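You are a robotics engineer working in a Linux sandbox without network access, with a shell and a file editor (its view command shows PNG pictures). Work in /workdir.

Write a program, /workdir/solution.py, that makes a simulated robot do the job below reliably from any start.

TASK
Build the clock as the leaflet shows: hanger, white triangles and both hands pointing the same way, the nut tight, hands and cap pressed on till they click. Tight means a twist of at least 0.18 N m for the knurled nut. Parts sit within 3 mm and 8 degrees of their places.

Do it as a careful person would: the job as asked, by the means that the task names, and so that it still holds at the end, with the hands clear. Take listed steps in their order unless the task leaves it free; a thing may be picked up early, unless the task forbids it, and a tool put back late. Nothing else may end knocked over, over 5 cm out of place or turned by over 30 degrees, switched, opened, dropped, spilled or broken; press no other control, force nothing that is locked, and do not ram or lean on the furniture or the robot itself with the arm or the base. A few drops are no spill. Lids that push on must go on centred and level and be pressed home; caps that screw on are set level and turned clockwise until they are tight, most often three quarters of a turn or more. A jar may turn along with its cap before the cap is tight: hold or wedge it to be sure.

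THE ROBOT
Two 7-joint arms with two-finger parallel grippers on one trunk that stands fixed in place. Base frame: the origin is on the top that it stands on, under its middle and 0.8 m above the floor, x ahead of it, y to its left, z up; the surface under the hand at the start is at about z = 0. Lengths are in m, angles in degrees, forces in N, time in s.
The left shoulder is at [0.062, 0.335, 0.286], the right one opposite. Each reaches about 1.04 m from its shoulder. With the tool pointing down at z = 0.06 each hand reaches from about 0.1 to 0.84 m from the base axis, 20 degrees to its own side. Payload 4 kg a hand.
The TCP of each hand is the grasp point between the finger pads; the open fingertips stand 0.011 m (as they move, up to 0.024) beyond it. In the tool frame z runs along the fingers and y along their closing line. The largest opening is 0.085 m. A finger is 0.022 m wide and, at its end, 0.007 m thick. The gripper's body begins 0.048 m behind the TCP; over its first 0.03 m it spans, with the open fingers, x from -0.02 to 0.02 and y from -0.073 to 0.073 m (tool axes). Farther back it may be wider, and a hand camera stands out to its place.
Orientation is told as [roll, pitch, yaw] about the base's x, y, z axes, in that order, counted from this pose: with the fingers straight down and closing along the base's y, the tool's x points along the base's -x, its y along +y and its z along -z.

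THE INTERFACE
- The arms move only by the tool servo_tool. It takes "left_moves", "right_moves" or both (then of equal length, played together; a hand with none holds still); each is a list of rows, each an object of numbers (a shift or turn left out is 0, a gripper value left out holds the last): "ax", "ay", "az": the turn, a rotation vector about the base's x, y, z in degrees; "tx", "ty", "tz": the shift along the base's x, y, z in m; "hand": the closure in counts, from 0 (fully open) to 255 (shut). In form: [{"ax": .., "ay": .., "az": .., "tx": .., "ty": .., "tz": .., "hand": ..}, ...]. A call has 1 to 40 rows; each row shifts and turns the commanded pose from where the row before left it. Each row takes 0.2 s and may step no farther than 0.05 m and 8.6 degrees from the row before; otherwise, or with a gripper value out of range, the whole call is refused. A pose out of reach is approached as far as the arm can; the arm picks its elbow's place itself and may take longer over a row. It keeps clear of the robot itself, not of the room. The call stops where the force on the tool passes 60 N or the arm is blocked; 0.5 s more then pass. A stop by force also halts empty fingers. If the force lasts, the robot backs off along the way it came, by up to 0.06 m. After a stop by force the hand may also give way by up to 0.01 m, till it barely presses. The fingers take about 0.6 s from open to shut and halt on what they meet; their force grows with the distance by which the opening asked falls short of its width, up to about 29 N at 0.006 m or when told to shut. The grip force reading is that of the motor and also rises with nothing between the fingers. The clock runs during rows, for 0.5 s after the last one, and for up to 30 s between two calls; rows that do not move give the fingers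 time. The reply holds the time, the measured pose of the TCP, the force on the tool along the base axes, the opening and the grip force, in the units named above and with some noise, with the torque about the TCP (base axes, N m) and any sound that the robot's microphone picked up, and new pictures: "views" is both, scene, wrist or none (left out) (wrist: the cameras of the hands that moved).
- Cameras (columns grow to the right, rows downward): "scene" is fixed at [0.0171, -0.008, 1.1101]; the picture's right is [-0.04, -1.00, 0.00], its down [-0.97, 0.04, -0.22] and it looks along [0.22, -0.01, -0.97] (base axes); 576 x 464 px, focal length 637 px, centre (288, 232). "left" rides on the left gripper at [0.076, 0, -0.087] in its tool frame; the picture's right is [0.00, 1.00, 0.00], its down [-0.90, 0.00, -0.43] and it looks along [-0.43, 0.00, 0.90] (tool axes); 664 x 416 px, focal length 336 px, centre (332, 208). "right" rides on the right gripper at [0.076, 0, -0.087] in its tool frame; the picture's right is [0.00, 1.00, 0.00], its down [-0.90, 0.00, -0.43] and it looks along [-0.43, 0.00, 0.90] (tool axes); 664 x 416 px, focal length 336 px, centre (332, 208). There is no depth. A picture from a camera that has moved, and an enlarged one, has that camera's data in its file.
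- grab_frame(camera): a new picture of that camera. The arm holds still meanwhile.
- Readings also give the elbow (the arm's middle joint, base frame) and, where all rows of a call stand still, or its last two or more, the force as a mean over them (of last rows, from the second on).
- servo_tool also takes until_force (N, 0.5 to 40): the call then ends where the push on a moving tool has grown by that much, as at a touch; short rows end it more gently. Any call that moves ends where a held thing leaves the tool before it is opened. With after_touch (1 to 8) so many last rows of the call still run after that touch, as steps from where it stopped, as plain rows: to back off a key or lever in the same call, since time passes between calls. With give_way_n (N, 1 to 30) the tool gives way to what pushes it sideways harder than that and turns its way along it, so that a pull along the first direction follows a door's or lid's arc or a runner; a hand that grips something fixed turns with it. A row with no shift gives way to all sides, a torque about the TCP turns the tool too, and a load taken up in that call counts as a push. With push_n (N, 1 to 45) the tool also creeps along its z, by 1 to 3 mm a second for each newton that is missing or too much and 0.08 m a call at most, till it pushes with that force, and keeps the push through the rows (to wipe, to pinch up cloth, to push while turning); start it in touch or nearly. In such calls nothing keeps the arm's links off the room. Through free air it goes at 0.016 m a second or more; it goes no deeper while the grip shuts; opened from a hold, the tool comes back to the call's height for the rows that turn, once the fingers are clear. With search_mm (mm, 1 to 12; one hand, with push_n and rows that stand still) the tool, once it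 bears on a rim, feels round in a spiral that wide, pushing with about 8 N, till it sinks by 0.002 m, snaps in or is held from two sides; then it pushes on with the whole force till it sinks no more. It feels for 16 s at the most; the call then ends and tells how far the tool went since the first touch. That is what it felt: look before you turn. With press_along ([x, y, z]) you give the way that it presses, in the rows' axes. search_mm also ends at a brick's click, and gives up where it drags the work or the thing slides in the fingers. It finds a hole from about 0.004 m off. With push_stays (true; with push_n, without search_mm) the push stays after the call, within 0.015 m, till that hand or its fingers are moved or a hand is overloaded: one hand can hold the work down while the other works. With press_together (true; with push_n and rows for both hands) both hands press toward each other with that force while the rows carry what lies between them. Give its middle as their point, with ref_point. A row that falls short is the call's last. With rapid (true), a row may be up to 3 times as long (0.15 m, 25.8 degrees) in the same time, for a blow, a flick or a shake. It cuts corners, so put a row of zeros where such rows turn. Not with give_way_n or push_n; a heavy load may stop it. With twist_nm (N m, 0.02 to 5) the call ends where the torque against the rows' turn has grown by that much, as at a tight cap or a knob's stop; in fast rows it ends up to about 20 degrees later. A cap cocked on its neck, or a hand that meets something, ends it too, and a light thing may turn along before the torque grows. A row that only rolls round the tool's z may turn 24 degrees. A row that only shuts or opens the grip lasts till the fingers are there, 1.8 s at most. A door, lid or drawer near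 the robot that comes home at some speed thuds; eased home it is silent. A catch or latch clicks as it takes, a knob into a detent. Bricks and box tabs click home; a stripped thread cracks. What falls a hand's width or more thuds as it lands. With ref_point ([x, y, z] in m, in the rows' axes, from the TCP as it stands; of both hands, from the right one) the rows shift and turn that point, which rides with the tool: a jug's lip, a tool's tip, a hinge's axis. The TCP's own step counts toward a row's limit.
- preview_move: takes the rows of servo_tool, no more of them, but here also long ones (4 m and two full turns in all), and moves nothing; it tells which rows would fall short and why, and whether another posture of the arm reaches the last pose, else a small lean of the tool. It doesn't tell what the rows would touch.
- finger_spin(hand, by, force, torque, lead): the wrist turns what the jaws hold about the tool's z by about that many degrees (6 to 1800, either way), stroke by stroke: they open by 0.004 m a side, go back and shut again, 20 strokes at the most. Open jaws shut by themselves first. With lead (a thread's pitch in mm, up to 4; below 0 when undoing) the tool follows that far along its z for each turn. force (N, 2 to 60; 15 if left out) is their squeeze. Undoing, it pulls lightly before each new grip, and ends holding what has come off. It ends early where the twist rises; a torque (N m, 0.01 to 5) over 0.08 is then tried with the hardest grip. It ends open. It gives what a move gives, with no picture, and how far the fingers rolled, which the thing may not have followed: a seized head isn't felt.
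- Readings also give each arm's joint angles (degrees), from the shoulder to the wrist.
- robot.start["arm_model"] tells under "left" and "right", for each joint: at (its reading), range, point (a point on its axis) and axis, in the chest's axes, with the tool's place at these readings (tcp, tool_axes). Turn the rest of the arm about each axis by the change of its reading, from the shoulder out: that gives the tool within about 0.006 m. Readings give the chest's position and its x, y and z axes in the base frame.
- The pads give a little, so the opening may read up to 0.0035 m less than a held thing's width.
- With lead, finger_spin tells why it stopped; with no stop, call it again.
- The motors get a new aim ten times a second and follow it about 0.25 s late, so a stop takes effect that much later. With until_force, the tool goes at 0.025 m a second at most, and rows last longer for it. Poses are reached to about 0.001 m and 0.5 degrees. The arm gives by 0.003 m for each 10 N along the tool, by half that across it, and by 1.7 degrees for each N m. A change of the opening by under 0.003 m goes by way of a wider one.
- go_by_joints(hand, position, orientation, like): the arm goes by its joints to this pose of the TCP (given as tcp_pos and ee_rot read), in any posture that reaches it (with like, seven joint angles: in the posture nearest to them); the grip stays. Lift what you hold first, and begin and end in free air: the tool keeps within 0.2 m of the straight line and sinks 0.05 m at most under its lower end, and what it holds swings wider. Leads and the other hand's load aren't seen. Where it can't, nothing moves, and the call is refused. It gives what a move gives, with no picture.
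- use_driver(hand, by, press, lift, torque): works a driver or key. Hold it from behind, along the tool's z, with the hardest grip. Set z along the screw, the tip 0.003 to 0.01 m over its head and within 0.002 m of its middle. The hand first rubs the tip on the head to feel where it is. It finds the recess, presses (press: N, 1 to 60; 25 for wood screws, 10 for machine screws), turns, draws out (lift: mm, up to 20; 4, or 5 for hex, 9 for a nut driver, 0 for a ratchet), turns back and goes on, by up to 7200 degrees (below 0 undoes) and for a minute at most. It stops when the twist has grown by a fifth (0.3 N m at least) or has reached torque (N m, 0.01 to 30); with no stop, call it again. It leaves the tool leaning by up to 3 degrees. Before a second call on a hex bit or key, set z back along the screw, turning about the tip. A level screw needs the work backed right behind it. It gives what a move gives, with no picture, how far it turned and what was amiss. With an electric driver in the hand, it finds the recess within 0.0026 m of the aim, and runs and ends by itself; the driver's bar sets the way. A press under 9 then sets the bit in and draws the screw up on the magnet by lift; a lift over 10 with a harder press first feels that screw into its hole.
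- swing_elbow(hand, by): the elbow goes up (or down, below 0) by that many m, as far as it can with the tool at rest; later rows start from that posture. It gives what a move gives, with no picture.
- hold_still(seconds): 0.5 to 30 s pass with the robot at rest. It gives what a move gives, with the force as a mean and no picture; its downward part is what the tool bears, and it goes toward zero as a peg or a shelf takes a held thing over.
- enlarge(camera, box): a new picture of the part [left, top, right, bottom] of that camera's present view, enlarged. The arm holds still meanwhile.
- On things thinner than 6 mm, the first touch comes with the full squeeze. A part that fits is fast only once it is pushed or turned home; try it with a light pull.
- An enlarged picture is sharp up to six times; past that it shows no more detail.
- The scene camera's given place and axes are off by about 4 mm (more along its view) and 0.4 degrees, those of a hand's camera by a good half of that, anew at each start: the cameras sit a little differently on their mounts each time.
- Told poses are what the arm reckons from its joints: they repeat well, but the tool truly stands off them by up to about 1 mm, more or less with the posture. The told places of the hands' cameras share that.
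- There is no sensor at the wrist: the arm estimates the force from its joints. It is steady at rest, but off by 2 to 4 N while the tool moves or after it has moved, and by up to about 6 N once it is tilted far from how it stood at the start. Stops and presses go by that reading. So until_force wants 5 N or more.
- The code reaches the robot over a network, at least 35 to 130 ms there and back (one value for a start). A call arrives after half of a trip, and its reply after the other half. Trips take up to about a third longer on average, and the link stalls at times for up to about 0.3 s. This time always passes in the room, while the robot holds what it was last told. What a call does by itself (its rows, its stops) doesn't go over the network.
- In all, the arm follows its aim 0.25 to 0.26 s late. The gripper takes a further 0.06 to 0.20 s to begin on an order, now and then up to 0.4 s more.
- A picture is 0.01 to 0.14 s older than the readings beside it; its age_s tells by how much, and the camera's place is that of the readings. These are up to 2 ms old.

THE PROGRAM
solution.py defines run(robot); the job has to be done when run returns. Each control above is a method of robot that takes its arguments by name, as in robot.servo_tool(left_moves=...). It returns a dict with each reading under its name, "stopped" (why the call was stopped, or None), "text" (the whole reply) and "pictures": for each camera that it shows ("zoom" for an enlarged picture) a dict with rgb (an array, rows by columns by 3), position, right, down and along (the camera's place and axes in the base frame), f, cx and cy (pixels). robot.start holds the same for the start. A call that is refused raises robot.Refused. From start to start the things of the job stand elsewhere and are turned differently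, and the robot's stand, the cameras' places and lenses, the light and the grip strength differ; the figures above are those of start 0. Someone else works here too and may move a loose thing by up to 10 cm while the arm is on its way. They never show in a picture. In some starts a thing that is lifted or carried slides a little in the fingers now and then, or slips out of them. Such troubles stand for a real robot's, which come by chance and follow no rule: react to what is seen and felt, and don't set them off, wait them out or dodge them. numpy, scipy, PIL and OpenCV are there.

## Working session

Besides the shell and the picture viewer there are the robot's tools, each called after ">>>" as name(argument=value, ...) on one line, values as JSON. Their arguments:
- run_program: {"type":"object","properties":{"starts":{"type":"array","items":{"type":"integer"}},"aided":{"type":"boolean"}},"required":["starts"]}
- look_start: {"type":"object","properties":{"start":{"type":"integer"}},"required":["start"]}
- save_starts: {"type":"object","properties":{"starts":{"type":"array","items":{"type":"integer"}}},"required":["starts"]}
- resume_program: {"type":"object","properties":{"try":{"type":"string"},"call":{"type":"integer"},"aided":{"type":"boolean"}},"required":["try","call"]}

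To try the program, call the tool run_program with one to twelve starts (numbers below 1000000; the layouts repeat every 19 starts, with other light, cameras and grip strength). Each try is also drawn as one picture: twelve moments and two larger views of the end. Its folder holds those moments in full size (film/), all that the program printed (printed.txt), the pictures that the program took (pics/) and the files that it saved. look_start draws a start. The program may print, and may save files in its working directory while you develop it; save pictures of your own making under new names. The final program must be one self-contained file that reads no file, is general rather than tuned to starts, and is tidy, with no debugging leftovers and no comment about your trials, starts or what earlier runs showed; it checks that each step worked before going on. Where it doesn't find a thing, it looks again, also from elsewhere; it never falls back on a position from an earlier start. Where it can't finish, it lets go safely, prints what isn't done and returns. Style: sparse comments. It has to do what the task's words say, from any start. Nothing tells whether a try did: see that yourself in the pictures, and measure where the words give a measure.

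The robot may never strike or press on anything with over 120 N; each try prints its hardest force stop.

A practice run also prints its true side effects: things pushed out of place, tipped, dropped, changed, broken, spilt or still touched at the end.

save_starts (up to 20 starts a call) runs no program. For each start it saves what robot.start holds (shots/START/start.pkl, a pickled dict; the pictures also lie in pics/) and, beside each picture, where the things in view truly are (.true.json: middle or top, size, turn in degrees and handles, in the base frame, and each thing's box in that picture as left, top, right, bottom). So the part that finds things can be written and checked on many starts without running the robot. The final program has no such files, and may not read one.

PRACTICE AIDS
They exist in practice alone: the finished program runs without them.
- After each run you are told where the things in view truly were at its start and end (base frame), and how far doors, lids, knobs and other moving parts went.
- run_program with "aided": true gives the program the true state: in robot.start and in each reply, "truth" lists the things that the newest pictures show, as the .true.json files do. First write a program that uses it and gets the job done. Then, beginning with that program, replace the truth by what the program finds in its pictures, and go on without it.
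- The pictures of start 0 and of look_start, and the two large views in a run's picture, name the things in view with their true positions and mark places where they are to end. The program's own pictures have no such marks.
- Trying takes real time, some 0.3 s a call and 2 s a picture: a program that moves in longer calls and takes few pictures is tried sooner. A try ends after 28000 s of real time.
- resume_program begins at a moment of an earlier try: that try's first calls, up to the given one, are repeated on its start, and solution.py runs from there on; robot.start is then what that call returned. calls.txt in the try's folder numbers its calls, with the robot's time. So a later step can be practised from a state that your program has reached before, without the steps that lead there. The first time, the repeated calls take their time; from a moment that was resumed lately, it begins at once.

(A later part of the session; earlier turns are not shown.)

```bash
cd /workdir; cat src/f_job.py
```

```text
# ---------------------------------------------------------------- the job

SEATS = {HANGER: MOVEMENT_TOP, RUBBER: .055, STEEL: FACE_TOP, NUT: .074, HOUR: .0772, MINUTE: .088, CAP: .099}
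TIGHT_SPOTS = {STUD: FACE_TOP, HOUR: HOUR_SHAFT_TOP, MINUTE: SHAFT_TOP, CAP: SHAFT_TOP}
FLAT, CLICKING = (HANGER, RUBBER, STEEL), (HOUR, MINUTE, CAP)
NUDGES = [(0, 0), (1, 0), (-1, 0), (0, 1), (0, -1), (1.8, 0), (-1.8, 0), (1, 1.3), (-1, -1.3), (-1, 1.3), (1, -1.3)]


class Builder(Hands):
    def __init__(self, robot):
        super().__init__(robot)
        self.shaft = {}
        self.target = MOVEMENT
        self.clicked = set()

    def steps(self):
        return [('finding the parts', self.survey),
                ('hanger', lambda: self.stack(HANGER)),
                ('rubber washer', lambda: self.stack(RUBBER)),
                ('clearing round the movement', self.clear_the_way),
                ('face', self.fit_face),
                ('steel washer', lambda: self.stack(STEEL)),
                ('knurled nut', lambda: self.stack(NUT)),
                ('tightening the nut', self.tighten),
                *((f'stud {i + 1}', lambda hole=hole: self.plug(hole)) for i, hole in enumerate(STUD_HOLES)),
                ('hour hand', lambda: self.stack(HOUR)),
                ('minute hand', lambda: self.stack(MINUTE)),
                ('cap', lambda: self.stack(CAP)),
                ('last check', self.inspect)]

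    # getting to know the bench

    def survey(self):
        self.link.move_together({arm: (at_height(arm.p, max(arm.p[2], .36)), arm.R) for arm in self.arms})
        for arm in self.arms:
            self.use(arm)
            self.bench = self.bench or Bench(self.find_movement(arm))
            self.calibrate(arm, self.bench.frame)
            if arm is self.arms[0]:
                self.bench = Bench(self.shaft[arm])
            for x, yaw, lean in ((.17, 0, 8), (.39, 180, 0)):
                if self.perch(arm, vec(x, .19 * arm.side, .335), [yaw], lean):
                    self.bench.clutter.carve(self.scan(arm, LOOSE), self.bench.board)
        for part in self.bench.parts: print('  part', part.kind.name, part.pose.p.round(4), round(part.pose.tilt), round(part.support, 2))  #dbg

    def find_movement(self, arm):
        for x, y, yaw in ((.37, 0, 180), (.37, .15, 180), (.37, -.12, 180), (.27, .1, 0), (.3, -.1, 0)):
            if not self.perch(arm, vec(x, y, .335), [yaw]):
                continue
            view = self.look(arm)
            for p in sorted(blobs(view, ['dark'], (1200, 5500), (.04, .1), MOVEMENT_TOP), key=lambda p: abs(p[1])):
                close = self.look(arm, p, .11)
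                spins = [Pose(p, turn(Z, a)) for a in range(0, 360, 6)]
                fit = refine([close], MOVEMENT, sweep(close, MOVEMENT, spins, .02, .001)[0][1], (9, 9, 9, .3, .3, 5))
                print(f'   movement {p.round(3)} {fit.pose.p.round(3)} s{fit.support:.2f}')  #dbg
                if fit.support > .55 and fit.gain > 25:
                    return Pose(at_height(fit.pose.p, 0), fit.pose.upright().R)
        raise Failed('the movement is nowhere to be seen')

    def calibrate(self, arm, frame):
        """Learns how the camera sits on the hand, from views of the movement from opposite sides and from above."""
        top = frame @ Pose(MOVEMENT_TOP * Z)
        views, poses = [], []
        for turned in (0, 25, -25):
            for back, yaw in ((.07, 180), (0, 180), (0, 0)):
                R = frame.R @ tool(yaw + turned)
                p = top.p + .105 * Z - back * R[:, 0]
                if self.travel(arm, p, R):
                    self.link.call('hold_still', seconds=1)
                    at_rest = arm.pose
                    view = self.look(arm, top(vec(.008, 0, .012)), .078)
                    arm.brackets.append(at_rest.inverse() @ view.told)
                    fit = refine([view], MOVEMENT, sweep(view, MOVEMENT, [top], .014)[0][1], (12, 12, 12, .3, .3, 5))
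                    if fit.support > .5:
                        views.append(view)
                        poses.append(fit.pose)
            if len(views) >= 3:
                arm.mount, top = calibrate(views, MOVEMENT, poses)
                self.shaft[arm] = Pose(at_height(top.p, 0), top.R)
                print('  mount', (arm.mount * [1e3, 1e3, 1e3, 1, 1, 1]).round(2), top.p.round(4), round(top.yaw, 2), [(b.p * 1e3).round(1) for b in arm.brackets])  #dbg
                return
        raise Failed(f'the {arm.name} camera cannot make out the movement')

    def clear_the_way(self):
        """Moves the loose parts that the face would put out of reach."""
        home = self.bench.seat(FACE_BOTTOM)
        for _ in range(12):
            covered = next((part for part in self.bench.parts if not part.placed and part.kind in LOOSE
                            and not self.stays_in_reach(part, home)), None)
            if covered is None:
                return
            self.move_aside(covered)

    def stays_in_reach(self, part, face):
        beside = block(face, 0, 0, .072, .105, -1, 1, True).distance(part.middle[None])[0]
        if not .012 < beside < .06:
            return beside > .012
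        now, later = (plan_grasp(self.bench, self.arms, part, face=pose) for pose in (self.bench.face, face))
        return now is None or later is not None and later.cost < now.cost + 2

    # putting parts in their places

    def stack(self, kind):
        """Puts a part over the shaft."""
        def sight(arm):
            top = self.shaft[arm] @ Pose(MOVEMENT_TOP * Z)
            view = self.look(arm, top.p + (.025 if self.target is MOVEMENT else .04) * Z,
                             .075 if self.target is MOVEMENT else .04)
            start = sweep(view, self.target, [top], .008, .0003)[0][1]
            fit = refine([view], self.target, start, (3, 3, .1, 0, 0, 2 * (self.target is MOVEMENT)), (.6, .4, .25, .2))
            print(f'   shaft {((fit.pose.p - top.p) * 1e3).round(2)} yaw {fit.pose.yaw:.2f} s{fit.support:.2f}')  #dbg
            DEBUG('shaft', view, self.target, fit)  #dbg
            if fit.support > .45:
                self.move_shaft(arm, fit.pose)
            return self.shaft[arm] @ Pose(SEATS[kind] * Z)

        self.install(kind, self.bench.seat(SEATS[kind]), sight)
        if kind in (HOUR, MINUTE):
            self.target = shaft_above(SEATS[kind] + kind.height, hub=True)

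    def move_shaft(self, arm, top):
        """The movement has play in its cradle and the board can slide, so the newest sight of the shaft holds."""
        change = Pose(at_height(top.p, 0), top.R) @ self.shaft[arm].inverse()
        self.shaft = {a: change @ pose for a, pose in self.shaft.items()}
        self.bench.frame = Pose(change(self.bench.frame.p), self.bench.frame.R)

    def plug(self, hole):
        def sight(arm):
            guess = self.bench.face @ Pose(hole)
            return self.see_hole(arm, self.bench.face, hole) or guess

        self.install(STUD, self.bench.face @ Pose(hole), sight)

    def install(self, kind, goal, sight):
        for _ in range(7):
            try:
                arm, held = self.fetch(kind, goal)
                spin = self.best_spin(arm, kind, held, goal)
                place = goal @ spin @ held.inverse()
                above = place.p + (SHAFT_TOP + .014 - goal.p[2]) * Z
                aside = place.R @ vec(-.05, .03 * bool(kind.length), 0)
                if not any(self.travel(arm, above + share * aside, place.R) for share in (1, .5)):
                    self.set_down(arm, kind, held)
                    continue
                goal = sight(arm)
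                if self.insert(arm, kind, held, goal @ spin) and self.confirm(arm, kind, goal):
                    return
            except Slipped:
                self.recover(kind)
        raise Failed(f'the {kind.name} would not go into its place')

    def best_spin(self, arm, kind, held, goal):
        """How a round part is best turned about its axis for putting it in."""
        solids, options = self.bench.things(), []
        for spin in range(0, 360, 360 if kind.length else 15):
            spin = Pose(0 * Z, turn(Z, spin))
            place = goal @ spin @ held.inverse()
            cost = sum(effort(arm, place.p + d, place.R)[0] for d in (0 * Z, .05 * Z - .05 * place.R[:, 0]))
            cost += min(5, crowding(self.bench, solids, Pose(place.p + .005 * Z, place.R), kind.width + .008, goal.p))
            if kind is NUT:
                cost += abs(wrap(place.yaw - self.first_stroke(arm))) / 20
            options.append((cost, spin))
        return min(options, key=lambda o: o[0])[1]

    def insert(self, arm, kind, held, goal):
        """Lowers the held part and lets go; if it catches, tries again a little to one side.
        False if it had to be set down instead."""
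        entry = TIGHT_SPOTS.get(kind, BUSH_TOP)
        clear = (FACE_TOP if kind is STUD else SHAFT_TOP) + .008
        for tries, nudge in enumerate(NUDGES):
            held = self.in_hand(arm, kind, held)
            place = goal @ held.inverse()
            tips = held.local(tip_length(kind.width) * Z)
            if angle(-place.axis, Z) > 16 or not kind.tips - .004 < tips[2] < kind.grip[1] + .001 or abs(tips[0]) > .012:
                break
            p = place.p + place.R @ vec(*nudge, 0) / 1000
            if not tries:
                arm.line(at_height(p, arm.aim[2]), place.R)
                arm.trim()
                if clear > entry + .009:
                    creep({arm: Pose(p + (clear - goal.p[2]) * Z, place.R)}, steps=[0])
            self.check_grip(arm)
            heard, lowest = len(self.link.sounds), p[2] + max(0, -tips[2]) * (kind in (HANGER, STEEL))
            if creep({arm: Pose(p + (entry + .0015 - goal.p[2]) * Z, place.R)}):
                off = arm.p - p  #dbg
                arm.stir_down(.005, .0008)
                print(f'   stir from {(off[:2] * 1e3).round(2)} to {(arm.p - p + goal.p - entry * Z)[2] * 1e3:.1f} F {arm.force} gap {arm.gap}')  #dbg
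                if kind is not STUD:
                    way = arm.aim[2] - lowest
                    arm.touch_down(-(way + .002) * Z, expected=way - .0015)
            short = arm.p[2] - lowest
            print(f'   insert {nudge} short {short * 1e3:.1f} rise {(lowest - p[2]) * 1e3:.1f} off {((arm.p - p)[:2] * 1e3).round(2)} F {arm.force} gap {arm.gap} {self.link.sounds[heard:]}')  #dbg
            down = short < (.004 if kind is STUD else .0025)
            if kind in CLICKING and (down or self.click_since(heard)):
                self.press_on(arm, kind, p[2], heard)
            elif down and kind is NUT and angle(-place.axis, Z) < 3:
                self.spin_nut(arm, 360)
            hung = kind in FLAT and short + goal.p[2] < BUSH_TOP + .005 and tries >= (kind is not RUBBER) * 2
            if down or hung or kind in self.clicked or arm.gap < arm.least_gap:
                self.let_go(arm, kind.width + .009, at_height(arm.aim, .15))
                return True
            arm.line(at_height(arm.aim, p[2] + entry + .009 - goal.p[2]))
        if kind in FLAT and (arm.pose @ held).p[2] < SHAFT_TOP - .003:
            self.let_go(arm, kind.width + .009, at_height(arm.aim, .15))
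            return True
        arm.line(at_height(arm.aim, place.p[2] + SHAFT_TOP + .014 - goal.p[2]))
        self.set_down(arm, kind, held)
        return False

    def click_since(self, count):
        return any('snap' in sound or 'click' in sound for sound in self.link.sounds[count:])

    def press_on(self, arm, kind, seat, heard):
        """Presses until the part clicks. The push stays: a clock that is lifted and dropped throws its studs."""
        level = min(arm.p[2], seat)
        arm.trim()
        for depth in (.0015, .003, .0045):
            arm.line(at_height(arm.aim, level - depth), step=.001)
            print(f'   press {depth} at {(arm.p[2] - seat) * 1e3:.1f} F {arm.force} {self.link.sounds[heard:]}')  #dbg
            if self.click_since(heard):
                self.clicked.add(kind)
                return

    def seated(self, arm, kind, goal):
        """Looks whether the part lies level and fully down in its place; if so, gives its pose."""
        view = self.look(arm, goal(kind.middle + kind.length / 3 * X), .05 + .7 * kind.length)
        fits, spin, play = [], 4 * bool(kind.length), .9 if kind.height < .005 else .5
        turns = range(-40, 41, 2) if kind in (HOUR, MINUTE) else range(-2 * spin, 2 * spin + 1, 2)
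        for lift in (0, .004, .008, .012, .02):
            poses = [Pose(goal.p + lift * Z, goal.R @ turn(Z, a)) for a in turns]
            fits.append(refine([view], kind.shape, sweep(view, kind.shape, poses, play / 1000, .0003)[0][1],
                               (play, play, .3, .3, .3, spin), (1, .8, .6, .4, .25, .25)))
        fit = max(fits, key=lambda f: f.support + .08 * (f is fits[0]))
        off, askew = goal.local(fit.pose.p), wrap(fit.pose.yaw - goal.yaw)
        print(f'  seated {kind.name} off {(off * 1e3).round(1)} yaw {askew:.1f} tilt {fit.pose.tilt:.1f}', np.round([f.support for f in fits], 2))  #dbg
        DEBUG('seated', view, kind.shape, fit)  #dbg
        if fit is fits[0] and fit.support > .4 and norm(off) < .003 and (kind is not HANGER or abs(askew) < 6):
            return fit.pose

    def look_down_on(self, arm, kind, goal):
        middle = goal(kind.middle + kind.length / 3 * X)
        arm.line(at_height(middle, max(goal.p[2] + .075, .145)) + .012 * arm.aim_R[:, 0] * (1, 1, 0))
        return self.seated(arm, kind, goal)

    def tamp(self, arm, kind, goal):
        """Works a flat part that hangs on the bush down, with a fingertip on either side of the shaft."""
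        arm.set_gap(.0115)
        R = align(arm.aim_R[:, 2], -Z) @ arm.aim_R
        over = at_height(goal.p, BUSH_TOP + kind.height + .003 + tip_length(.0115))
        way = BUSH_TOP + .003 - goal.p[2]
        if self.travel(arm, at_height(over, .16), R):
            for radius in (.0014, .0007, .002):
                creep({arm: Pose(over, R)}, steps=(.012, .006, .003, 0))
                arm.stir_down(.007, radius)
                arm.touch_down(at_height(arm.aim, over[2] - way - .001) - arm.aim, 8)
                print(f'   tamp {radius} short {(arm.p[2] - over[2] + way) * 1e3:.1f} F {arm.force}')  #dbg
                if arm.p[2] < over[2] - way + .003:
                    break
        arm.line(at_height(arm.aim, .15))
        arm.set_gap(kind.width + .015)

    def take_hold(self, arm, kind, goal):
        """Grips a part that sits on the shaft, without lifting it."""
        arm.set_gap(kind.width + .009)
        R = align(arm.aim_R[:, 2], -Z) @ arm.aim_R
        p = goal.p + (kind.tips + .001 + tip_length(kind.width)) * Z
        if not (self.travel(arm, at_height(p, .16), R) and creep({arm: Pose(p, R)}, steps=(.014, .005, 0))):
            raise Failed(f'the {kind.name} is out of reach on the shaft')
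        arm.set_gap(kind.width - kind.squeeze)

    def point_hand(self, arm, kind, pose, yaw):
        """Turns a clock hand on its shaft until it points the given way."""
        for _ in range(5):
            error = wrap(yaw - pose.yaw)
            if abs(error) < 3:
                break
            self.take_hold(arm, kind, pose)
            arm.trim()
            arm.shift(-.001 * Z)
            arm.line(arm.aim, turn(Z, error) @ arm.aim_R)
            self.let_go(arm, kind.width + .009, at_height(arm.aim, .15))
            turned = Pose(pose.p, turn(Z, yaw))
            pose = self.look_down_on(arm, kind, turned) or turned
        return pose

    def confirm(self, arm, kind, goal):
        pose = self.look_down_on(arm, kind, goal)
        if not pose and kind in FLAT:
            self.tamp(arm, kind, goal)
            pose = self.look_down_on(arm, kind, goal)
        if kind in self.clicked:
            pose = pose or goal
        if pose:
            if kind in (HOUR, MINUTE):
                pose = self.point_hand(arm, kind, pose, goal.yaw)
            self.note(Part(kind, pose, placed=True))
            return True
        view = self.look(arm, goal(kind.middle) + .008 * Z, .07 + kind.length)
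        fit = self.recognise(view, kind, goal(kind.middle) + .008 * Z, .025)
        if fit.support > .5:
            self.note(Part(kind, fit.pose, fit.support))
        return False

    def inspect(self):
        """Puts back any stud that has jumped out of its hole, and sees that the hands point the right way."""
        bench = self.bench
        for _ in range(4):
            arm = self.use(min(self.arms, key=lambda arm: arm.parked))
            arm.set_gap(.085)
            self.see_face(arm)
            empty = STUD_HOLES
            for yaw in (180, 0):
                if empty and self.perch(arm, at_height(bench.frame.p, .19), bench.frame.yaw + yaw + vec(35, -35)):
                    empty = [hole for hole in empty if not self.seated(arm, STUD, bench.face @ Pose(hole))]
            for kind in (HOUR, MINUTE):
                part = next(part for part in bench.parts if part.kind is kind)
                goal = Pose(self.shaft[arm].p + SEATS[kind] * Z, part.pose.R)
                aside = 60 * (kind is MINUTE and any(hole is STUD_HOLES[0] for hole in empty))
                part.pose = self.point_hand(arm, kind, self.seated(arm, kind, goal) or goal, bench.frame.yaw + aside)
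            if not empty:
                return
            for hole in empty:
                bench.parts = [part for part in bench.parts if norm(part.pose.p - bench.face(hole)) > .01]
            for hole in empty:
                self.plug(hole)
        raise Failed('a stud will not stay in its hole')

    # the face

    def see_face(self, arm):
        """Finds the face from above, first near where it was and then farther off."""
        bench = self.bench
        for height, span, radius, spins in ((.24, .19, .015, range(-18, 19, 3)), (.36, .5, .13, range(0, 360, 6))):
            if not self.perch(arm, at_height(bench.face.p, height), bench.frame.yaw + vec(0, 180, 25, 155)):
                continue
            view = self.look(arm, bench.face.p, span)
            levels = [bench.face.p[2]] if radius < .1 else (FACE_BOTTOM, BOARD_TOP)
            fits = []
            for z in levels:
                poses = [Pose(at_height(bench.face.p, z), turn(Z, bench.face.yaw + a)) for a in spins]
                fits += [refine([view], FACE, pose, (5, 5, .2, .1, .1, 4), (3, 2, 1.5, 1, .6, .5))
                         for _, pose in sweep(view, FACE, poses, radius, .001 + radius / 80)[:3]]
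            fit = max(fits, key=lambda f: f.gain)
            print(f'  face {fit.pose.p.round(4)} yaw {fit.pose.yaw:.2f} s{fit.support:.2f}')  #dbg
            DEBUG('face', view, FACE, fit)  #dbg
            if fit.support > .6:
                bench.face = fit.pose.upright()
                return bench.face
        raise Failed('the face is nowhere to be seen')

    def clasp_pose(self, arm, face, out=0.0):
        """The half-open fingers as a V round one end of the face."""
        low = max(face.p[2] - .007, BOARD_TOP + .001) + tip_length(.04)
        return Pose(at_height(face(vec(0, arm.side * (.112 + out), 0)), low), face.R @ tool(-90 * arm.side))

    def see_hole(self, arm, face, hole):
        """The pose of one of the face's stud holes, or None if it isn't near where it should be."""
        guess, patch = face @ Pose(hole), face_patch(hole)
        view = self.look(arm, guess.p + .006 * Z, .055)
        near = refine([view], patch, sweep(view, patch, [guess], .008, .0004)[0][1], (2, 2, .1, 0, 0, .5))
        fit = refine([view], HOLE, near.pose, (1, 1, .1, 0, 0, 0), (.5, .4, .3, .2))
        print(f'   hole {arm.name} {((near.pose.p - guess.p) * 1e3).round(2)} s{near.support:.2f} {((fit.pose.p - near.pose.p) * 1e3).round(2)} s{fit.support:.2f}')  #dbg
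        DEBUG('hole', view, patch, Fit(fit.pose, fit.support))  #dbg
        return None if near.support < .45 else fit.pose if fit.support > .6 else near.pose

    def fit_face(self):
        bench = self.bench
        for _ in range(4):
            face = self.see_face(self.use(self.arms[0]))
            home = bench.seat(FACE_BOTTOM)
            if norm(face.p - home.p) < .003 and abs(wrap(face.yaw - home.yaw)) < 15:
                self.target = shaft_above(.075)
                return
            if self.clasp(face):
                self.carry_face(face)
        raise Failed('the face would not go onto the shaft')

    def clasp(self, face):
        for arm in self.arms:
            arm.set_gap(.04)
            wide = self.clasp_pose(arm, face, .009)
            if not self.travel(arm, at_height(wide.p, .14), wide.R):
                raise Failed('the face lies where the two hands cannot clasp it')
        ends = {arm: self.see_hole(arm, face, .088 * arm.side * Y) for arm in self.arms}
        if not all(ends.values()):
            return False
        own = {arm: Pose(face.p + (end.p - face(.088 * arm.side * Y)) * (1, 1, 0), face.R) for arm, end in ends.items()}
        creep({arm: self.clasp_pose(arm, own[arm], .009) for arm in own}, steps=(.022, 0))
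        before = {arm: arm.force for arm in own}
        for squeeze in (.003, .004, .005, .006):
            poses = {arm: self.clasp_pose(arm, own[arm], -squeeze) for arm in own}
            self.link.move_together({arm: (pose.p, pose.R) for arm, pose in poses.items()}, .003)
            force = np.mean([arm.side * (arm.force - before[arm]) @ face.R[:, 1] for arm in own])
            print(f'   squeeze {squeeze} {force:.1f}', [arm.force - before[arm] for arm in own])  #dbg
            if force > 8:
                break
        return True

    def carry_face(self, face):
        arms, grip_z = self.arms, np.mean([arm.p[2] for arm in self.arms]) - face.p[2]
        high = SHAFT_TOP + .009
        home = self.bench.seat(high)
        swing = wrap(home.yaw - face.yaw)
        stops = [Pose(face.p + .008 * Z, face.R), Pose(at_height(face.p, high), face.R)]
        stops += [Pose(stops[1].p + t * (home.p - stops[1].p), turn(Z, t * swing) @ face.R)
                  for t in np.linspace(0, 1, math.ceil(abs(swing) / 8) + 2)[1:]]
        for stop in stops:
            change, face = stop @ face.inverse(), stop
            self.link.move_together({arm: (change(arm.aim), change.R @ arm.aim_R) for arm in arms}, .02)
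        across, shifts = home.R[:, 1], {}
        for arm in arms:
            end = self.see_hole(arm, face, .088 * arm.side * Y) or face @ Pose(.088 * arm.side * Y)
            shifts[arm] = (self.shaft[arm].p + .088 * arm.side * across - end.p) * (1, 1, 0)
        common = np.mean([shift @ across for shift in shifts.values()])
        shifts = {arm: shift + across * (common - shift @ across) for arm, shift in shifts.items()}
        print('   shifts', [(s * 1e3).round(2) for s in shifts.values()])  #dbg
        self.lower_face({arm: arm.p + shifts[arm] for arm in arms}, across, grip_z)
        outward = {arm: arm.aim + .014 * arm.side * home.R[:, 1] for arm in arms}
        self.link.move_together({arm: (p, arm.aim_R) for arm, p in outward.items()}, .004)
        self.link.move_together({arm: (at_height(p, .16), arm.aim_R) for arm, p in outward.items()})
        self.bench.face = Pose(at_height(home.p, FACE_BOTTOM), home.R)

    def lower_face(self, places, across, grip_z):
        """places: where the hands must be, seen from above, for the face's hole to be over the shaft."""
        arms = self.arms
        for nudge in NUDGES:
            wanted = {arm: p + vec(*nudge, 0) / 1000 for arm, p in places.items()}
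            for z in ((SHAFT_TOP + .004, BUSH_TOP + .008) if nudge == NUDGES[0] else ()) + (BUSH_TOP + .005, BUSH_TOP + .0015):
                errors = {arm: wanted[arm] - arm.p for arm in arms}
                common = np.mean([e @ across for e in errors.values()])
                self.link.move_together({arm: (at_height(arm.aim + .85 * (e + across * (common - e @ across)), z + grip_z),
                                               arm.aim_R) for arm, e in errors.items()}, .01)
            for _ in range(2):
                self.link.move_together({arm: (at_height(arm.aim, FACE_BOTTOM - .002 + grip_z), arm.aim_R) for arm in arms},
                                        until_force=6)
                short = np.mean([arm.p[2] for arm in arms]) - grip_z - FACE_BOTTOM
                print(f'   lower {nudge} short {short * 1e3:.1f}', [((arm.p - wanted[arm])[:2] * 1e3).round(2) for arm in arms], [arm.force for arm in arms])  #dbg
                if short < .002:
                    return
                if abs(short + FACE_BOTTOM - BUSH_TOP) < .003:
                    break
            self.link.move_together({arm: (at_height(arm.aim, BUSH_TOP + .008 + grip_z), arm.aim_R) for arm in arms})

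    # the nut

    def first_stroke(self, arm):
        """The tool's yaw from which a stroke swings the camera round the side that faces away from the other arm."""
        return self.bench.frame.yaw + (100 if arm.side > 0 else 20)

    def spin_nut(self, arm, by):
        reply = self.link.call('finger_spin', hand=arm.name, by=by, force=15, torque=.3, lead=1)
        print('   spin', re.findall(r'fingers rolled.*', reply['text'], re.S), arm.p, round(arm.pose.yaw), self.link.sounds[-2:])  #dbg
        arm.sync()
        return reply

    def brace_pose(self, arm, lean, out):
        """The open fingers as a V round one end of the face, leaning away from the shaft."""
        face = self.bench.face
        R = face.R @ tool(-90 * arm.side, -lean)
        corner = face(vec(0, arm.side * (.0918 - .007 * math.tan(math.radians(lean)) + out), -.007))
        return Pose(corner - R @ vec(-.011, 0, tip_length(.07)), R)

    def brace(self, arm, lean):
        arm.set_gap(.07)
        wide = self.brace_pose(arm, lean, .01)
        return (self.travel(arm, wide.p + .075 * Z, wide.R) and arm.line(wide.p)
                and arm.line(self.brace_pose(arm, lean, -.0015).p, step=.003))

    def unbrace(self, arm):
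        arm.shift(.012 * arm.side * self.bench.face.R[:, 1], step=.004)
        arm.shift(.075 * Z)

    def see_nut(self, arm, nut):
        """From straight above the shaft; the nut's height shows because the camera looks at a slant."""
        view = self.look(arm, nut.middle, .05)
        heights = [Pose(at_height(self.shaft[arm].p, z)) for z in np.arange(.064, .0791, .001)]
        fit = max((refine([view], NUT.shape, pose, (.5, .5, 2, .2, .2, 0))
                   for _, pose in sweep(view, NUT.shape, heights, .001, .0004)[:3]), key=lambda f: f.gain)
        print(f'   nut {fit.pose.p.round(4)} s{fit.support:.2f}')  #dbg
        DEBUG('nut', view, NUT.shape, fit)  #dbg
        if fit.support > .4:
            nut.pose = fit.pose

    def reach_nut(self, arm, nut):
        arm.set_gap(.036)
        R = tool(self.first_stroke(arm) - 180)
        if not self.travel(arm, at_height(self.shaft[arm].p, .15), R):
            raise Failed('the nut is out of reach')
        self.see_nut(arm, nut)
        creep({arm: Pose(at_height(self.shaft[arm].p, nut.pose.p[2] + .002 + tip_length(NUT.width)), R)}, steps=(.012, .004, 0))

    def tighten(self):
        nut = next(part for part in self.bench.parts if part.kind is NUT)
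        holder, lean = next((arm, lean) for lean in (33, 28, 23) for arm in sorted(self.arms, key=lambda a: not a.parked)
                            if all(arm.postures(pose.p, pose.R) and arm.postures(pose.p, pose.R)[0][0] < 1.2
                                   for pose in [self.brace_pose(arm, lean, 0)]))
        arm = self.use(self.other(holder))
        self.see_face(arm)
        print('  holder', holder.name, lean)  #dbg
        self.reach_nut(arm, nut)
        if not self.brace(holder, lean):
            raise Failed('the face cannot be held')
        for _ in range(4):
            if self.spin_nut(arm, 1800)['stopped']:
                break
        self.unbrace(holder)
        arm.line(at_height(arm.aim, .15))
        self.see_nut(arm, nut)
        self.use(arm)
        self.see_face(arm)

    def stand_clear(self):
        for arm in self.arms:
            arm.sync()
            if not arm.parked:
                arm.load = arm.load[:0]
                arm.line(at_height(arm.p, max(arm.p[2], .16)))
        for arm in self.arms:
            self.park(arm)


def run(robot):
    builder = Builder(robot)
    steps = builder.steps()
    for done, (name, step) in enumerate(steps):
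        try:
            step()
        except (Failed, robot.Refused) as failure:
            print(f'{failure}; not done:', ', '.join(name for name, _ in steps[done:]))
            break
        print('done:', name)
    builder.stand_clear()
```

```bash
cd /workdir; cat src/e_hands.py
```

```text
# ---------------------------------------------------------------- moving about, looking and handling

class Slipped(Exception):
    """The part is no longer between the fingers."""


SURE = .68


def along_sight(view, hand, pose, middle, before, may_slide):
    """One camera hardly tells how far off a held part is. It is taken to lie as deep in the fingers as before,
    unless the picture shows it shifted the way it would slide, or at a quite different size."""
    seen = pose(middle)
    ray = unit(seen - view.camera.p)
    down = unit(hand.R @ (-hand.R[2] * (1, 0, 1)))
    across = down - ray * (down @ ray)
    shift = (seen - before) @ unit(across)
    if may_slide and shift > .0008 and norm(across) > .3:
        before = before + down * shift / norm(across)
    change = (before - seen) @ hand.axis
    return Pose(pose.p + ray * change / (ray @ hand.axis), pose.R) if abs(change) < .005 else pose


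class Hands:
    def __init__(self, robot):
        self.link = Link(robot)
        self.arms = [Arm(self.link, name) for name in ('left', 'right')]
        self.bench = None
        self.shunned = []

    def other(self, arm):
        return self.arms[arm is self.arms[0]]

    # moving

    def is_clear(self, arm, pose, solids):
        points = pose(np.r_[gripper(round(arm.gap, 2))[0][::3], arm.load])
        if self.bench is None:
            return points[:, 2].min() > .29
        return (points[:, 2].min() > .088 and distance(solids, points).min() > .014
                and self.bench.clutter.distance(points).min() > .02)

    def route(self, arm, goal, q):
        """The way the joints would take by turning evenly, raised or pushed out where something stands in it."""
        start, solids = Pose(arm.aim, arm.aim_R), self.bench.things() if self.bench else []
        n = max(2, math.ceil(np.abs(q - arm.q).max() / 7), math.ceil(norm(goal.p - start.p) / .025))
        shares = np.linspace(0, 1, n + 1)
        path = [Pose(*arm.forward(arm.q + t * (q - arm.q))[:2]) for t in shares]
        misses = [np.r_[want.p - got.p, turn_between(got.R, want.R)] for want, got in ((start, path[0]), (goal, path[-1]))]
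        fixes = [(1 - t) * misses[0] + t * misses[1] for t in shares]
        path = [Pose(pose.p + fix[:3], turn(fix[3:]) @ pose.R) for pose, fix in zip(path, fixes)]
        detours = [way * k * .015 for way in (Z, X) for k in range(17)]
        lifts = np.array([next((d for d in detours if self.is_clear(arm, Pose(pose.p + d, pose.R), solids)), 0 * Z)
                          for pose in path])
        lifts = ndimage.uniform_filter1d(ndimage.maximum_filter1d(lifts, 5, 0), 3, 0)
        return [Pose(pose.p + lift, pose.R) for pose, lift in zip(path, lifts)] + [goal]

    def travel(self, arm, p, R):
        q = effort(arm, p, R)[1]
        if q is None:
            return False
        if arm.follow(self.route(arm, Pose(p, R), q)):
            arm.trim()
            return True
        self.check_grip(arm)
        arm.line(at_height(arm.p, max(arm.p[2], .24)))
        above = at_height(p, max(p[2], .24))
        q = effort(arm, above, R)[1]
        arrived = q is not None and arm.swing(above, R, q) and arm.line(p)
        self.check_grip(arm)
        return arrived

    def perch(self, arm, p, yaws, lean=0):
        """Brings the hand to a place, turned whichever of the given ways is easiest."""
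        turns = sorted((tool(yaw, lean) for yaw in yaws), key=lambda R: effort(arm, p, R)[0])
        return any(self.travel(arm, p, R) for R in turns[:3])

    def park(self, arm):
        if not arm.parked:
            arm.parked = self.perch(arm, vec(.19, .55 * arm.side, .34), arm.side * vec(150, 90, 30))

    def use(self, arm):
        self.park(self.other(arm))
        return arm

    def nearest_arm(self, p):
        return max(self.arms, key=lambda arm: arm.side * p[1] - .08 * arm.parked)

    def check_grip(self, arm):
        if len(arm.load) and arm.gap < arm.least_gap:
            raise Slipped

    # looking

    def look(self, arm, at=None, span=.06, under_face=False):
        view = arm.look(at, span)
        if arm.ground is None and at is None:
            arm.ground = view.table_tint
        for link in finger_links(round(arm.gap, 3)):
            view.hide(arm.pose(link))
        if under_face:
            view.hide(self.bench.face(np.concatenate([np.c_[oval(.073, .106), np.full(28, z)] for z in (0, .006)])))
        return view

    def recognise(self, view, kind, middle, radius):
        """Finds a part in an enlarged picture; one that lies flat is put at the height of what it lies on."""
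        fit = identify(view, kind, middle, radius)
        pose = fit.pose
        if kind.two_sided and pose.tilt > 90:
            pose = pose @ Pose(kind.height * Z, turn(X, 180))
        if not kind.length:
            pose = Pose(pose.p, align(Z, pose.axis))
        if fit.support < .4 or 10 < pose.tilt < (180 if kind.length else 170):
            centre = pose(kind.middle)
            return Fit(pose, fit.support * (centre[2] > -.008), fit.gain)
        R = pose.upright().R if pose.tilt < 90 else turn(X, 180)
        centre = pose(kind.middle)
        rests = [(solid, Pose(view.on_level(view.project(centre), z + kind.height / 2) - R @ kind.middle, R))
                 for z, solid in self.bench.levels()]
        rests = [rest for solid, rest in rests if self.bench.bears(solid, kind, rest)]
        if rests:
            rest = min(rests, key=lambda rest: abs(rest(kind.middle)[2] - centre[2]))
            flat = refine([view], kind.shape, rest, (3, 3, .1, 0, 0, 5 * bool(kind.length)))
            near = abs(rest(kind.middle)[2] - centre[2]) < .025 * norm(centre - view.camera.p) + .002
            if near or flat.support > .85 * fit.support:
                return flat
        return Fit(pose, .85 * fit.support, fit.gain)

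    def scan(self, arm, kinds, on_face=False, alone=.5):
        """Takes a wide picture, and an enlarged one of each patch in it that might be a part not yet found."""
        bench, close_ups = self.bench, []
        view = self.look(arm, under_face=not on_face)
        for kind in sorted(kinds, key=lambda k: -k.size):
            extent = .4 * kind.length, 1.4 * (kind.length + kind.width + kind.height / 2)
            for p in blobs(view, kind.colours, kind.area, extent, .07 if on_face else .012, 0 if on_face else alone):
                known = [s for part in bench.parts if part.trust > SURE for s in part.solids()]
                if not self.missing(kind) or not bench.could_lie_at(p) or distance(known + MAST, p[None])[0] < .005:
                    continue
                if on_face and norm((p - bench.frame.p)[:2]) > .11:
                    continue
                close = next((c for at, c in close_ups if norm(at - p) < .01), None)
                if close is None:
                    close = self.look(arm, p, .085, not on_face)
                    close_ups.append((p, close))
                fit = self.recognise(close, kind, p, .008 + .55 * kind.length)
                print(f'   scan {kind.name} {p.round(3)} s{fit.support:.2f} g{fit.gain:.0f} t{fit.pose.tilt:.0f}')  #dbg
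                part = Part(kind, fit.pose, fit.support)
                if fit.support > .6 and fit.gain > 12 and bench.could_rest(part):
                    self.note(part)
        return view

    def note(self, part):
        """Enters a part in the list, which keeps of each kind only as many as the kit has, the likeliest ones."""
        kept = [p for p in self.bench.parts if p is not part and (p.placed or norm(p.middle - part.middle) > .008)]
        same = sorted((p for p in kept + [part] if p.kind is part.kind), key=lambda p: -p.trust)
        self.bench.parts = [p for p in kept + [part] if p not in same[LOOSE.get(part.kind, 1):]]

    def missing(self, kind, trust=SURE):
        return sum(part.kind is kind and part.trust > trust for part in self.bench.parts) < LOOSE.get(kind, 1)

    def search(self, kind, around):
        """Looks for a part that is not where it was, first close by and then all over the bench."""
        near = at_height(np.clip(around, (.2, -.4, 0), (self.bench.frame.p[0] + .1, .4, 1)), .27)
        stands = [(near, yaw, False) for yaw in (0, 180)] + [(at_height(self.bench.frame.p, .25), 180, True)]
        stands += [(vec(x, y, .32), yaw, False) for y in sorted((-.3, -.1, .1, .3), key=lambda y: abs(y - around[1]))
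                   for x, yaw in ((.19, 0), (.39, 180))]
        stands += [(self.bench.face(vec(x, y, .1)), yaw, False)
                   for x, y, yaw in ((-.1, 0, 0), (0, -.13, 90), (0, .13, -90), (.07, 0, 180))]
        for p, yaw, on_face in stands:
            arm = self.use(self.nearest_arm(p))
            arm.set_gap(.085)
            if self.perch(arm, p, (yaw, yaw + 25, yaw - 25), 8 * (yaw == 0)):
                self.scan(arm, [kind], on_face, .2)
            if not self.missing(kind):
                break
        return not self.missing(kind, 0)

    def spot(self, arm, part):
        """A fresh look at a part from close by; False if it isn't there."""
        kind = part.kind
        view = self.look(arm, part.pose(kind.middle + kind.length / 3 * X), .045 + .8 * kind.length,
                         part.middle[2] < self.bench.face.p[2])
        fit = self.recognise(view, kind, part.middle, .016)
        print(f'   spot {kind.name} {fit.pose.p.round(4)} s{fit.support:.2f} t{fit.pose.tilt:.0f}')  #dbg
        DEBUG('spot', view, kind.shape, fit)  #dbg
        if fit.support > .5:
            part.pose, part.support = fit.pose, fit.support
            self.note(part)
        return fit.support > .5

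    def in_hand(self, arm, kind, held, lifted=True):
        """Where the part now sits in the tool's axes."""
        self.check_grip(arm)
        view = arm.look(arm.pose(held(kind.middle + kind.length / 3 * X)), .04 + .7 * kind.length)
        hand, pivot = arm.pose, Pose(held(kind.middle))
        swings = [turn(Y, a) @ turn(held.axis, b) for a in (0, -10, 10, -22, 22, -36, 36)
                  for b in ((0, -4, 4, -9, 9) if kind.length else (0,))]
        poses = [hand @ Pose(pivot.p, R) @ pivot.inverse() @ held for R in swings]
        starts = sweep(view, kind.shape, poses[:1], .006) + sweep(view, kind.shape, poses[1:], .008)[:2]
        spin = 8 * bool(kind.length)
        steady = refine([view], kind.shape, starts[0][1], (4, .5, 1, 0, 0, spin), frame=hand.R)
        free = max((refine([view], kind.shape, pose, (4, .5, 3, .5, 10, spin), frame=hand.R) for _, pose in starts),
                   key=lambda fit: fit.gain)
        turned = angle(free.pose.axis, steady.pose.axis) > 3 and free.support > steady.support + .04
        fit = free if turned else steady
        a, b, was = hand.inverse() @ steady.pose, hand.inverse() @ free.pose, held  #dbg
        if fit.support > .45:
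            pose = along_sight(view, hand, fit.pose, kind.middle, hand(pivot.p), lifted)
            if kind.bore:
                start = sweep(view, kind.bore, [pose], .002, .0002)[0][1]
                hole = refine([view], kind.bore, start, (1, 1, .1, 0, 0, 0), (.5, .4, .3), hand.R)
                pose = hole.pose if hole.support > .5 else pose
            held = hand.inverse() @ pose
        print(f'   hand {kind.name} was {(was.p*1e3).round(1)} now {(held.p*1e3).round(1)} steady z{a.p[2]*1e3:.1f} s{steady.support:.2f} free z{b.p[2]*1e3:.1f} s{free.support:.2f} turn {angle(a.axis, b.axis):.1f}{"!" * turned} gap {arm.gap}')  #dbg
        DEBUG('hand', view, kind.shape, Fit(hand @ held, fit.support))  #dbg
        arm.load = held(kind.points)
        return held

    # handling

    def pick(self, part, goal=None):
        """Takes a part up. Returns the grasp and the part's pose in the tool, or None if it must be tried anew."""
        kind, grasp = part.kind, None
        for _ in range(4):
            before, grasp = grasp, plan_grasp(self.bench, self.arms, part, goal, self.shunned, present=grasp)
            if grasp is None:
                return self.make_room(part)
            arm = self.use(grasp.arm)
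            print(f'  grasp {kind.name} {arm.name} cost {grasp.cost:.1f} direct {grasp.direct} slant {angle(-grasp.pose.axis, Z):.0f} yaw {grasp.pose.yaw:.0f} open {grasp.opening} p {grasp.pose.p.round(4)}')  #dbg
            if before and before.arm is arm and norm(turn_between(before.pose.R, grasp.pose.R)) < 25:
                break
            arm.set_gap(grasp.opening)
            if not self.travel(arm, grasp.hover, grasp.pose.R):
                return self.shun(part, grasp)
            if not self.spot(arm, part):
                return self.miss(part, grasp)
        else:
            return None
        if grasp.opening != before.opening:
            arm.set_gap(grasp.opening)
        if not (arm.line(grasp.hover, grasp.pose.R) and arm.can_go(grasp.pose.p) and arm.line(grasp.back(.035))):
            arm.line(grasp.hover)
            return self.shun(part, grasp)
        planned = part.pose
        if not self.spot(arm, part) or norm(part.pose.p - planned.p) > .005 or angle(part.pose.axis, planned.axis) > 12:
            arm.line(grasp.hover)
            return None
        grasp.pose = part.pose @ planned.inverse() @ grasp.pose
        way = grasp.pose.axis
        arm.trim()
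        creep({arm: grasp.pose}, way, [.012])
        thin = kind.height < .005 and (arm.pose(tip_length(kind.width) * Z) + .012 * way - part.pose.p)[2] > kind.tips + .002
        if arm.touch_down(grasp.back(-.003 * thin) - arm.aim, 7, .009):
            if (grasp.pose.p - arm.p) @ way > .003:
                arm.line(grasp.hover)
                return self.shun(part, grasp)
            arm.shift(-way * .0015)
        arm.set_gap(kind.width - kind.squeeze)
        held = arm.pose.inverse() @ part.pose
        axis = unit(held.axis * (1, 0, 1))
        R = align(held.axis, axis) @ held.R
        held = Pose(held(kind.middle) * (1, 0, 1) - R @ kind.middle, R)
        arm.load, arm.least_gap = held(kind.points), kind.width - .7 * kind.squeeze
        print(f'   gripped gap {arm.gap} force {arm.reading("grasp_force")} at {(arm.p - grasp.pose.p).round(4)}')  #dbg
        if not arm.least_gap < arm.gap < kind.width + .003:
            self.let_go(arm, grasp.opening, grasp.hover)
            return None
        self.bench.parts.remove(part)
        held = self.in_hand(arm, kind, held, lifted=False)
        if self.bench.on_shaft(part.middle):
            arm.shift((SHAFT_TOP + .01 - part.pose.p[2]) * Z, step=.004)
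        else:
            arm.line(grasp.back(.012), step=.006) and arm.line(grasp.hover, step=.03)
        return grasp, self.in_hand(arm, kind, held)

    def shun(self, part, grasp):
        print('  shun')  #dbg
        self.shunned.append((part.middle, grasp.pose.R))

    def miss(self, part, grasp):
        self.shun(part, grasp)
        self.bench.parts.remove(part)
        self.search(part.kind, part.middle)

    def make_room(self, part):
        """No grip is free: moves the nearest loose neighbour away, or lets the shunned grips be tried again."""
        near = [p for p in self.bench.parts if p is not part and not p.placed and p.kind in LOOSE
                and distance(p.solids(), part.middle[None])[0] < .05
                and plan_grasp(self.bench, self.arms, p, shunned=self.shunned)]
        if near:
            self.move_aside(min(near, key=lambda p: distance(p.solids(), part.middle[None])[0]))
        elif self.shunned:
            self.shunned = []
        else:
            raise Failed(f'the {part.kind.name} lies where no hand can take it')

    def let_go(self, arm, gap, back_to):
        arm.load = arm.load[:0]
        arm.set_gap(gap)
        arm.line(arm.aim + .012 * unit(back_to - arm.aim), step=.006)
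        arm.line(back_to)

    def set_down(self, arm, kind, held):
        tried = []
        while len(tried) < 5 and (pose := plan_set_down(self.bench, arm, kind, held, tried)):
            tried.append(pose.p)
            if not (self.travel(arm, pose.p + .1 * Z, pose.R) and arm.can_go(pose.p)):
                continue
            before, held = held, self.in_hand(arm, kind, held)
            if angle(before.axis, held.axis) > 5 and len(tried) < 3:
                continue
            sag = max(0, pose(before(kind.points))[:, 2].min() - pose(held(kind.points))[:, 2].min())
            arm.line(pose.p + (.006 + sag) * Z, step=.03)
            self.check_grip(arm)
            if arm.touch_down(-(.008 + sag) * Z, 5):
                arm.shift(.0013 * Z)
            self.note(Part(kind, arm.pose @ held))
            print(f'  set down {kind.name} {(arm.pose @ held).p.round(4)} tilt {(arm.pose @ held).tilt:.0f} short {(arm.p - pose.p)[2]:.4f}')  #dbg
            self.let_go(arm, kind.width + .012, arm.aim - .04 * pose.axis + .07 * Z)
            return
        raise Failed(f'no free place for the {kind.name}')

    def recover(self, kind):
        """After a slip: looks for the part from where it fell."""
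        arm = next(arm for arm in self.arms if len(arm.load))
        print(f'the {kind.name} slipped out of the {arm.name} hand')
        arm.load, fell = arm.load[:0], arm.p
        arm.sync()
        arm.line(at_height(arm.p, max(arm.p[2], .15)))
        self.search(kind, fell)

    def move_aside(self, part):
        try:
            if taken := self.pick(part):
                self.set_down(taken[0].arm, part.kind, taken[1])
        except Slipped:
            self.recover(part.kind)

    def fetch(self, kind, goal):
        """Gets a part into a hand, gripped along its axis; one that lies badly is first set down better."""
        for _ in range(12):
            if not self.bench.loose(kind) and not self.search(kind, goal.p):
                raise Failed(f'the {kind.name} is nowhere to be seen')
            part = min(self.bench.loose(kind), key=lambda p: norm(p.middle - goal.p) + (p.trust < SURE))
            if taken := self.pick(part, goal):
                grasp, held = taken
                if grasp.direct:
                    return grasp.arm, held
                self.set_down(grasp.arm, kind, held)
        raise Failed(f'the {kind.name} could not be picked up')
```

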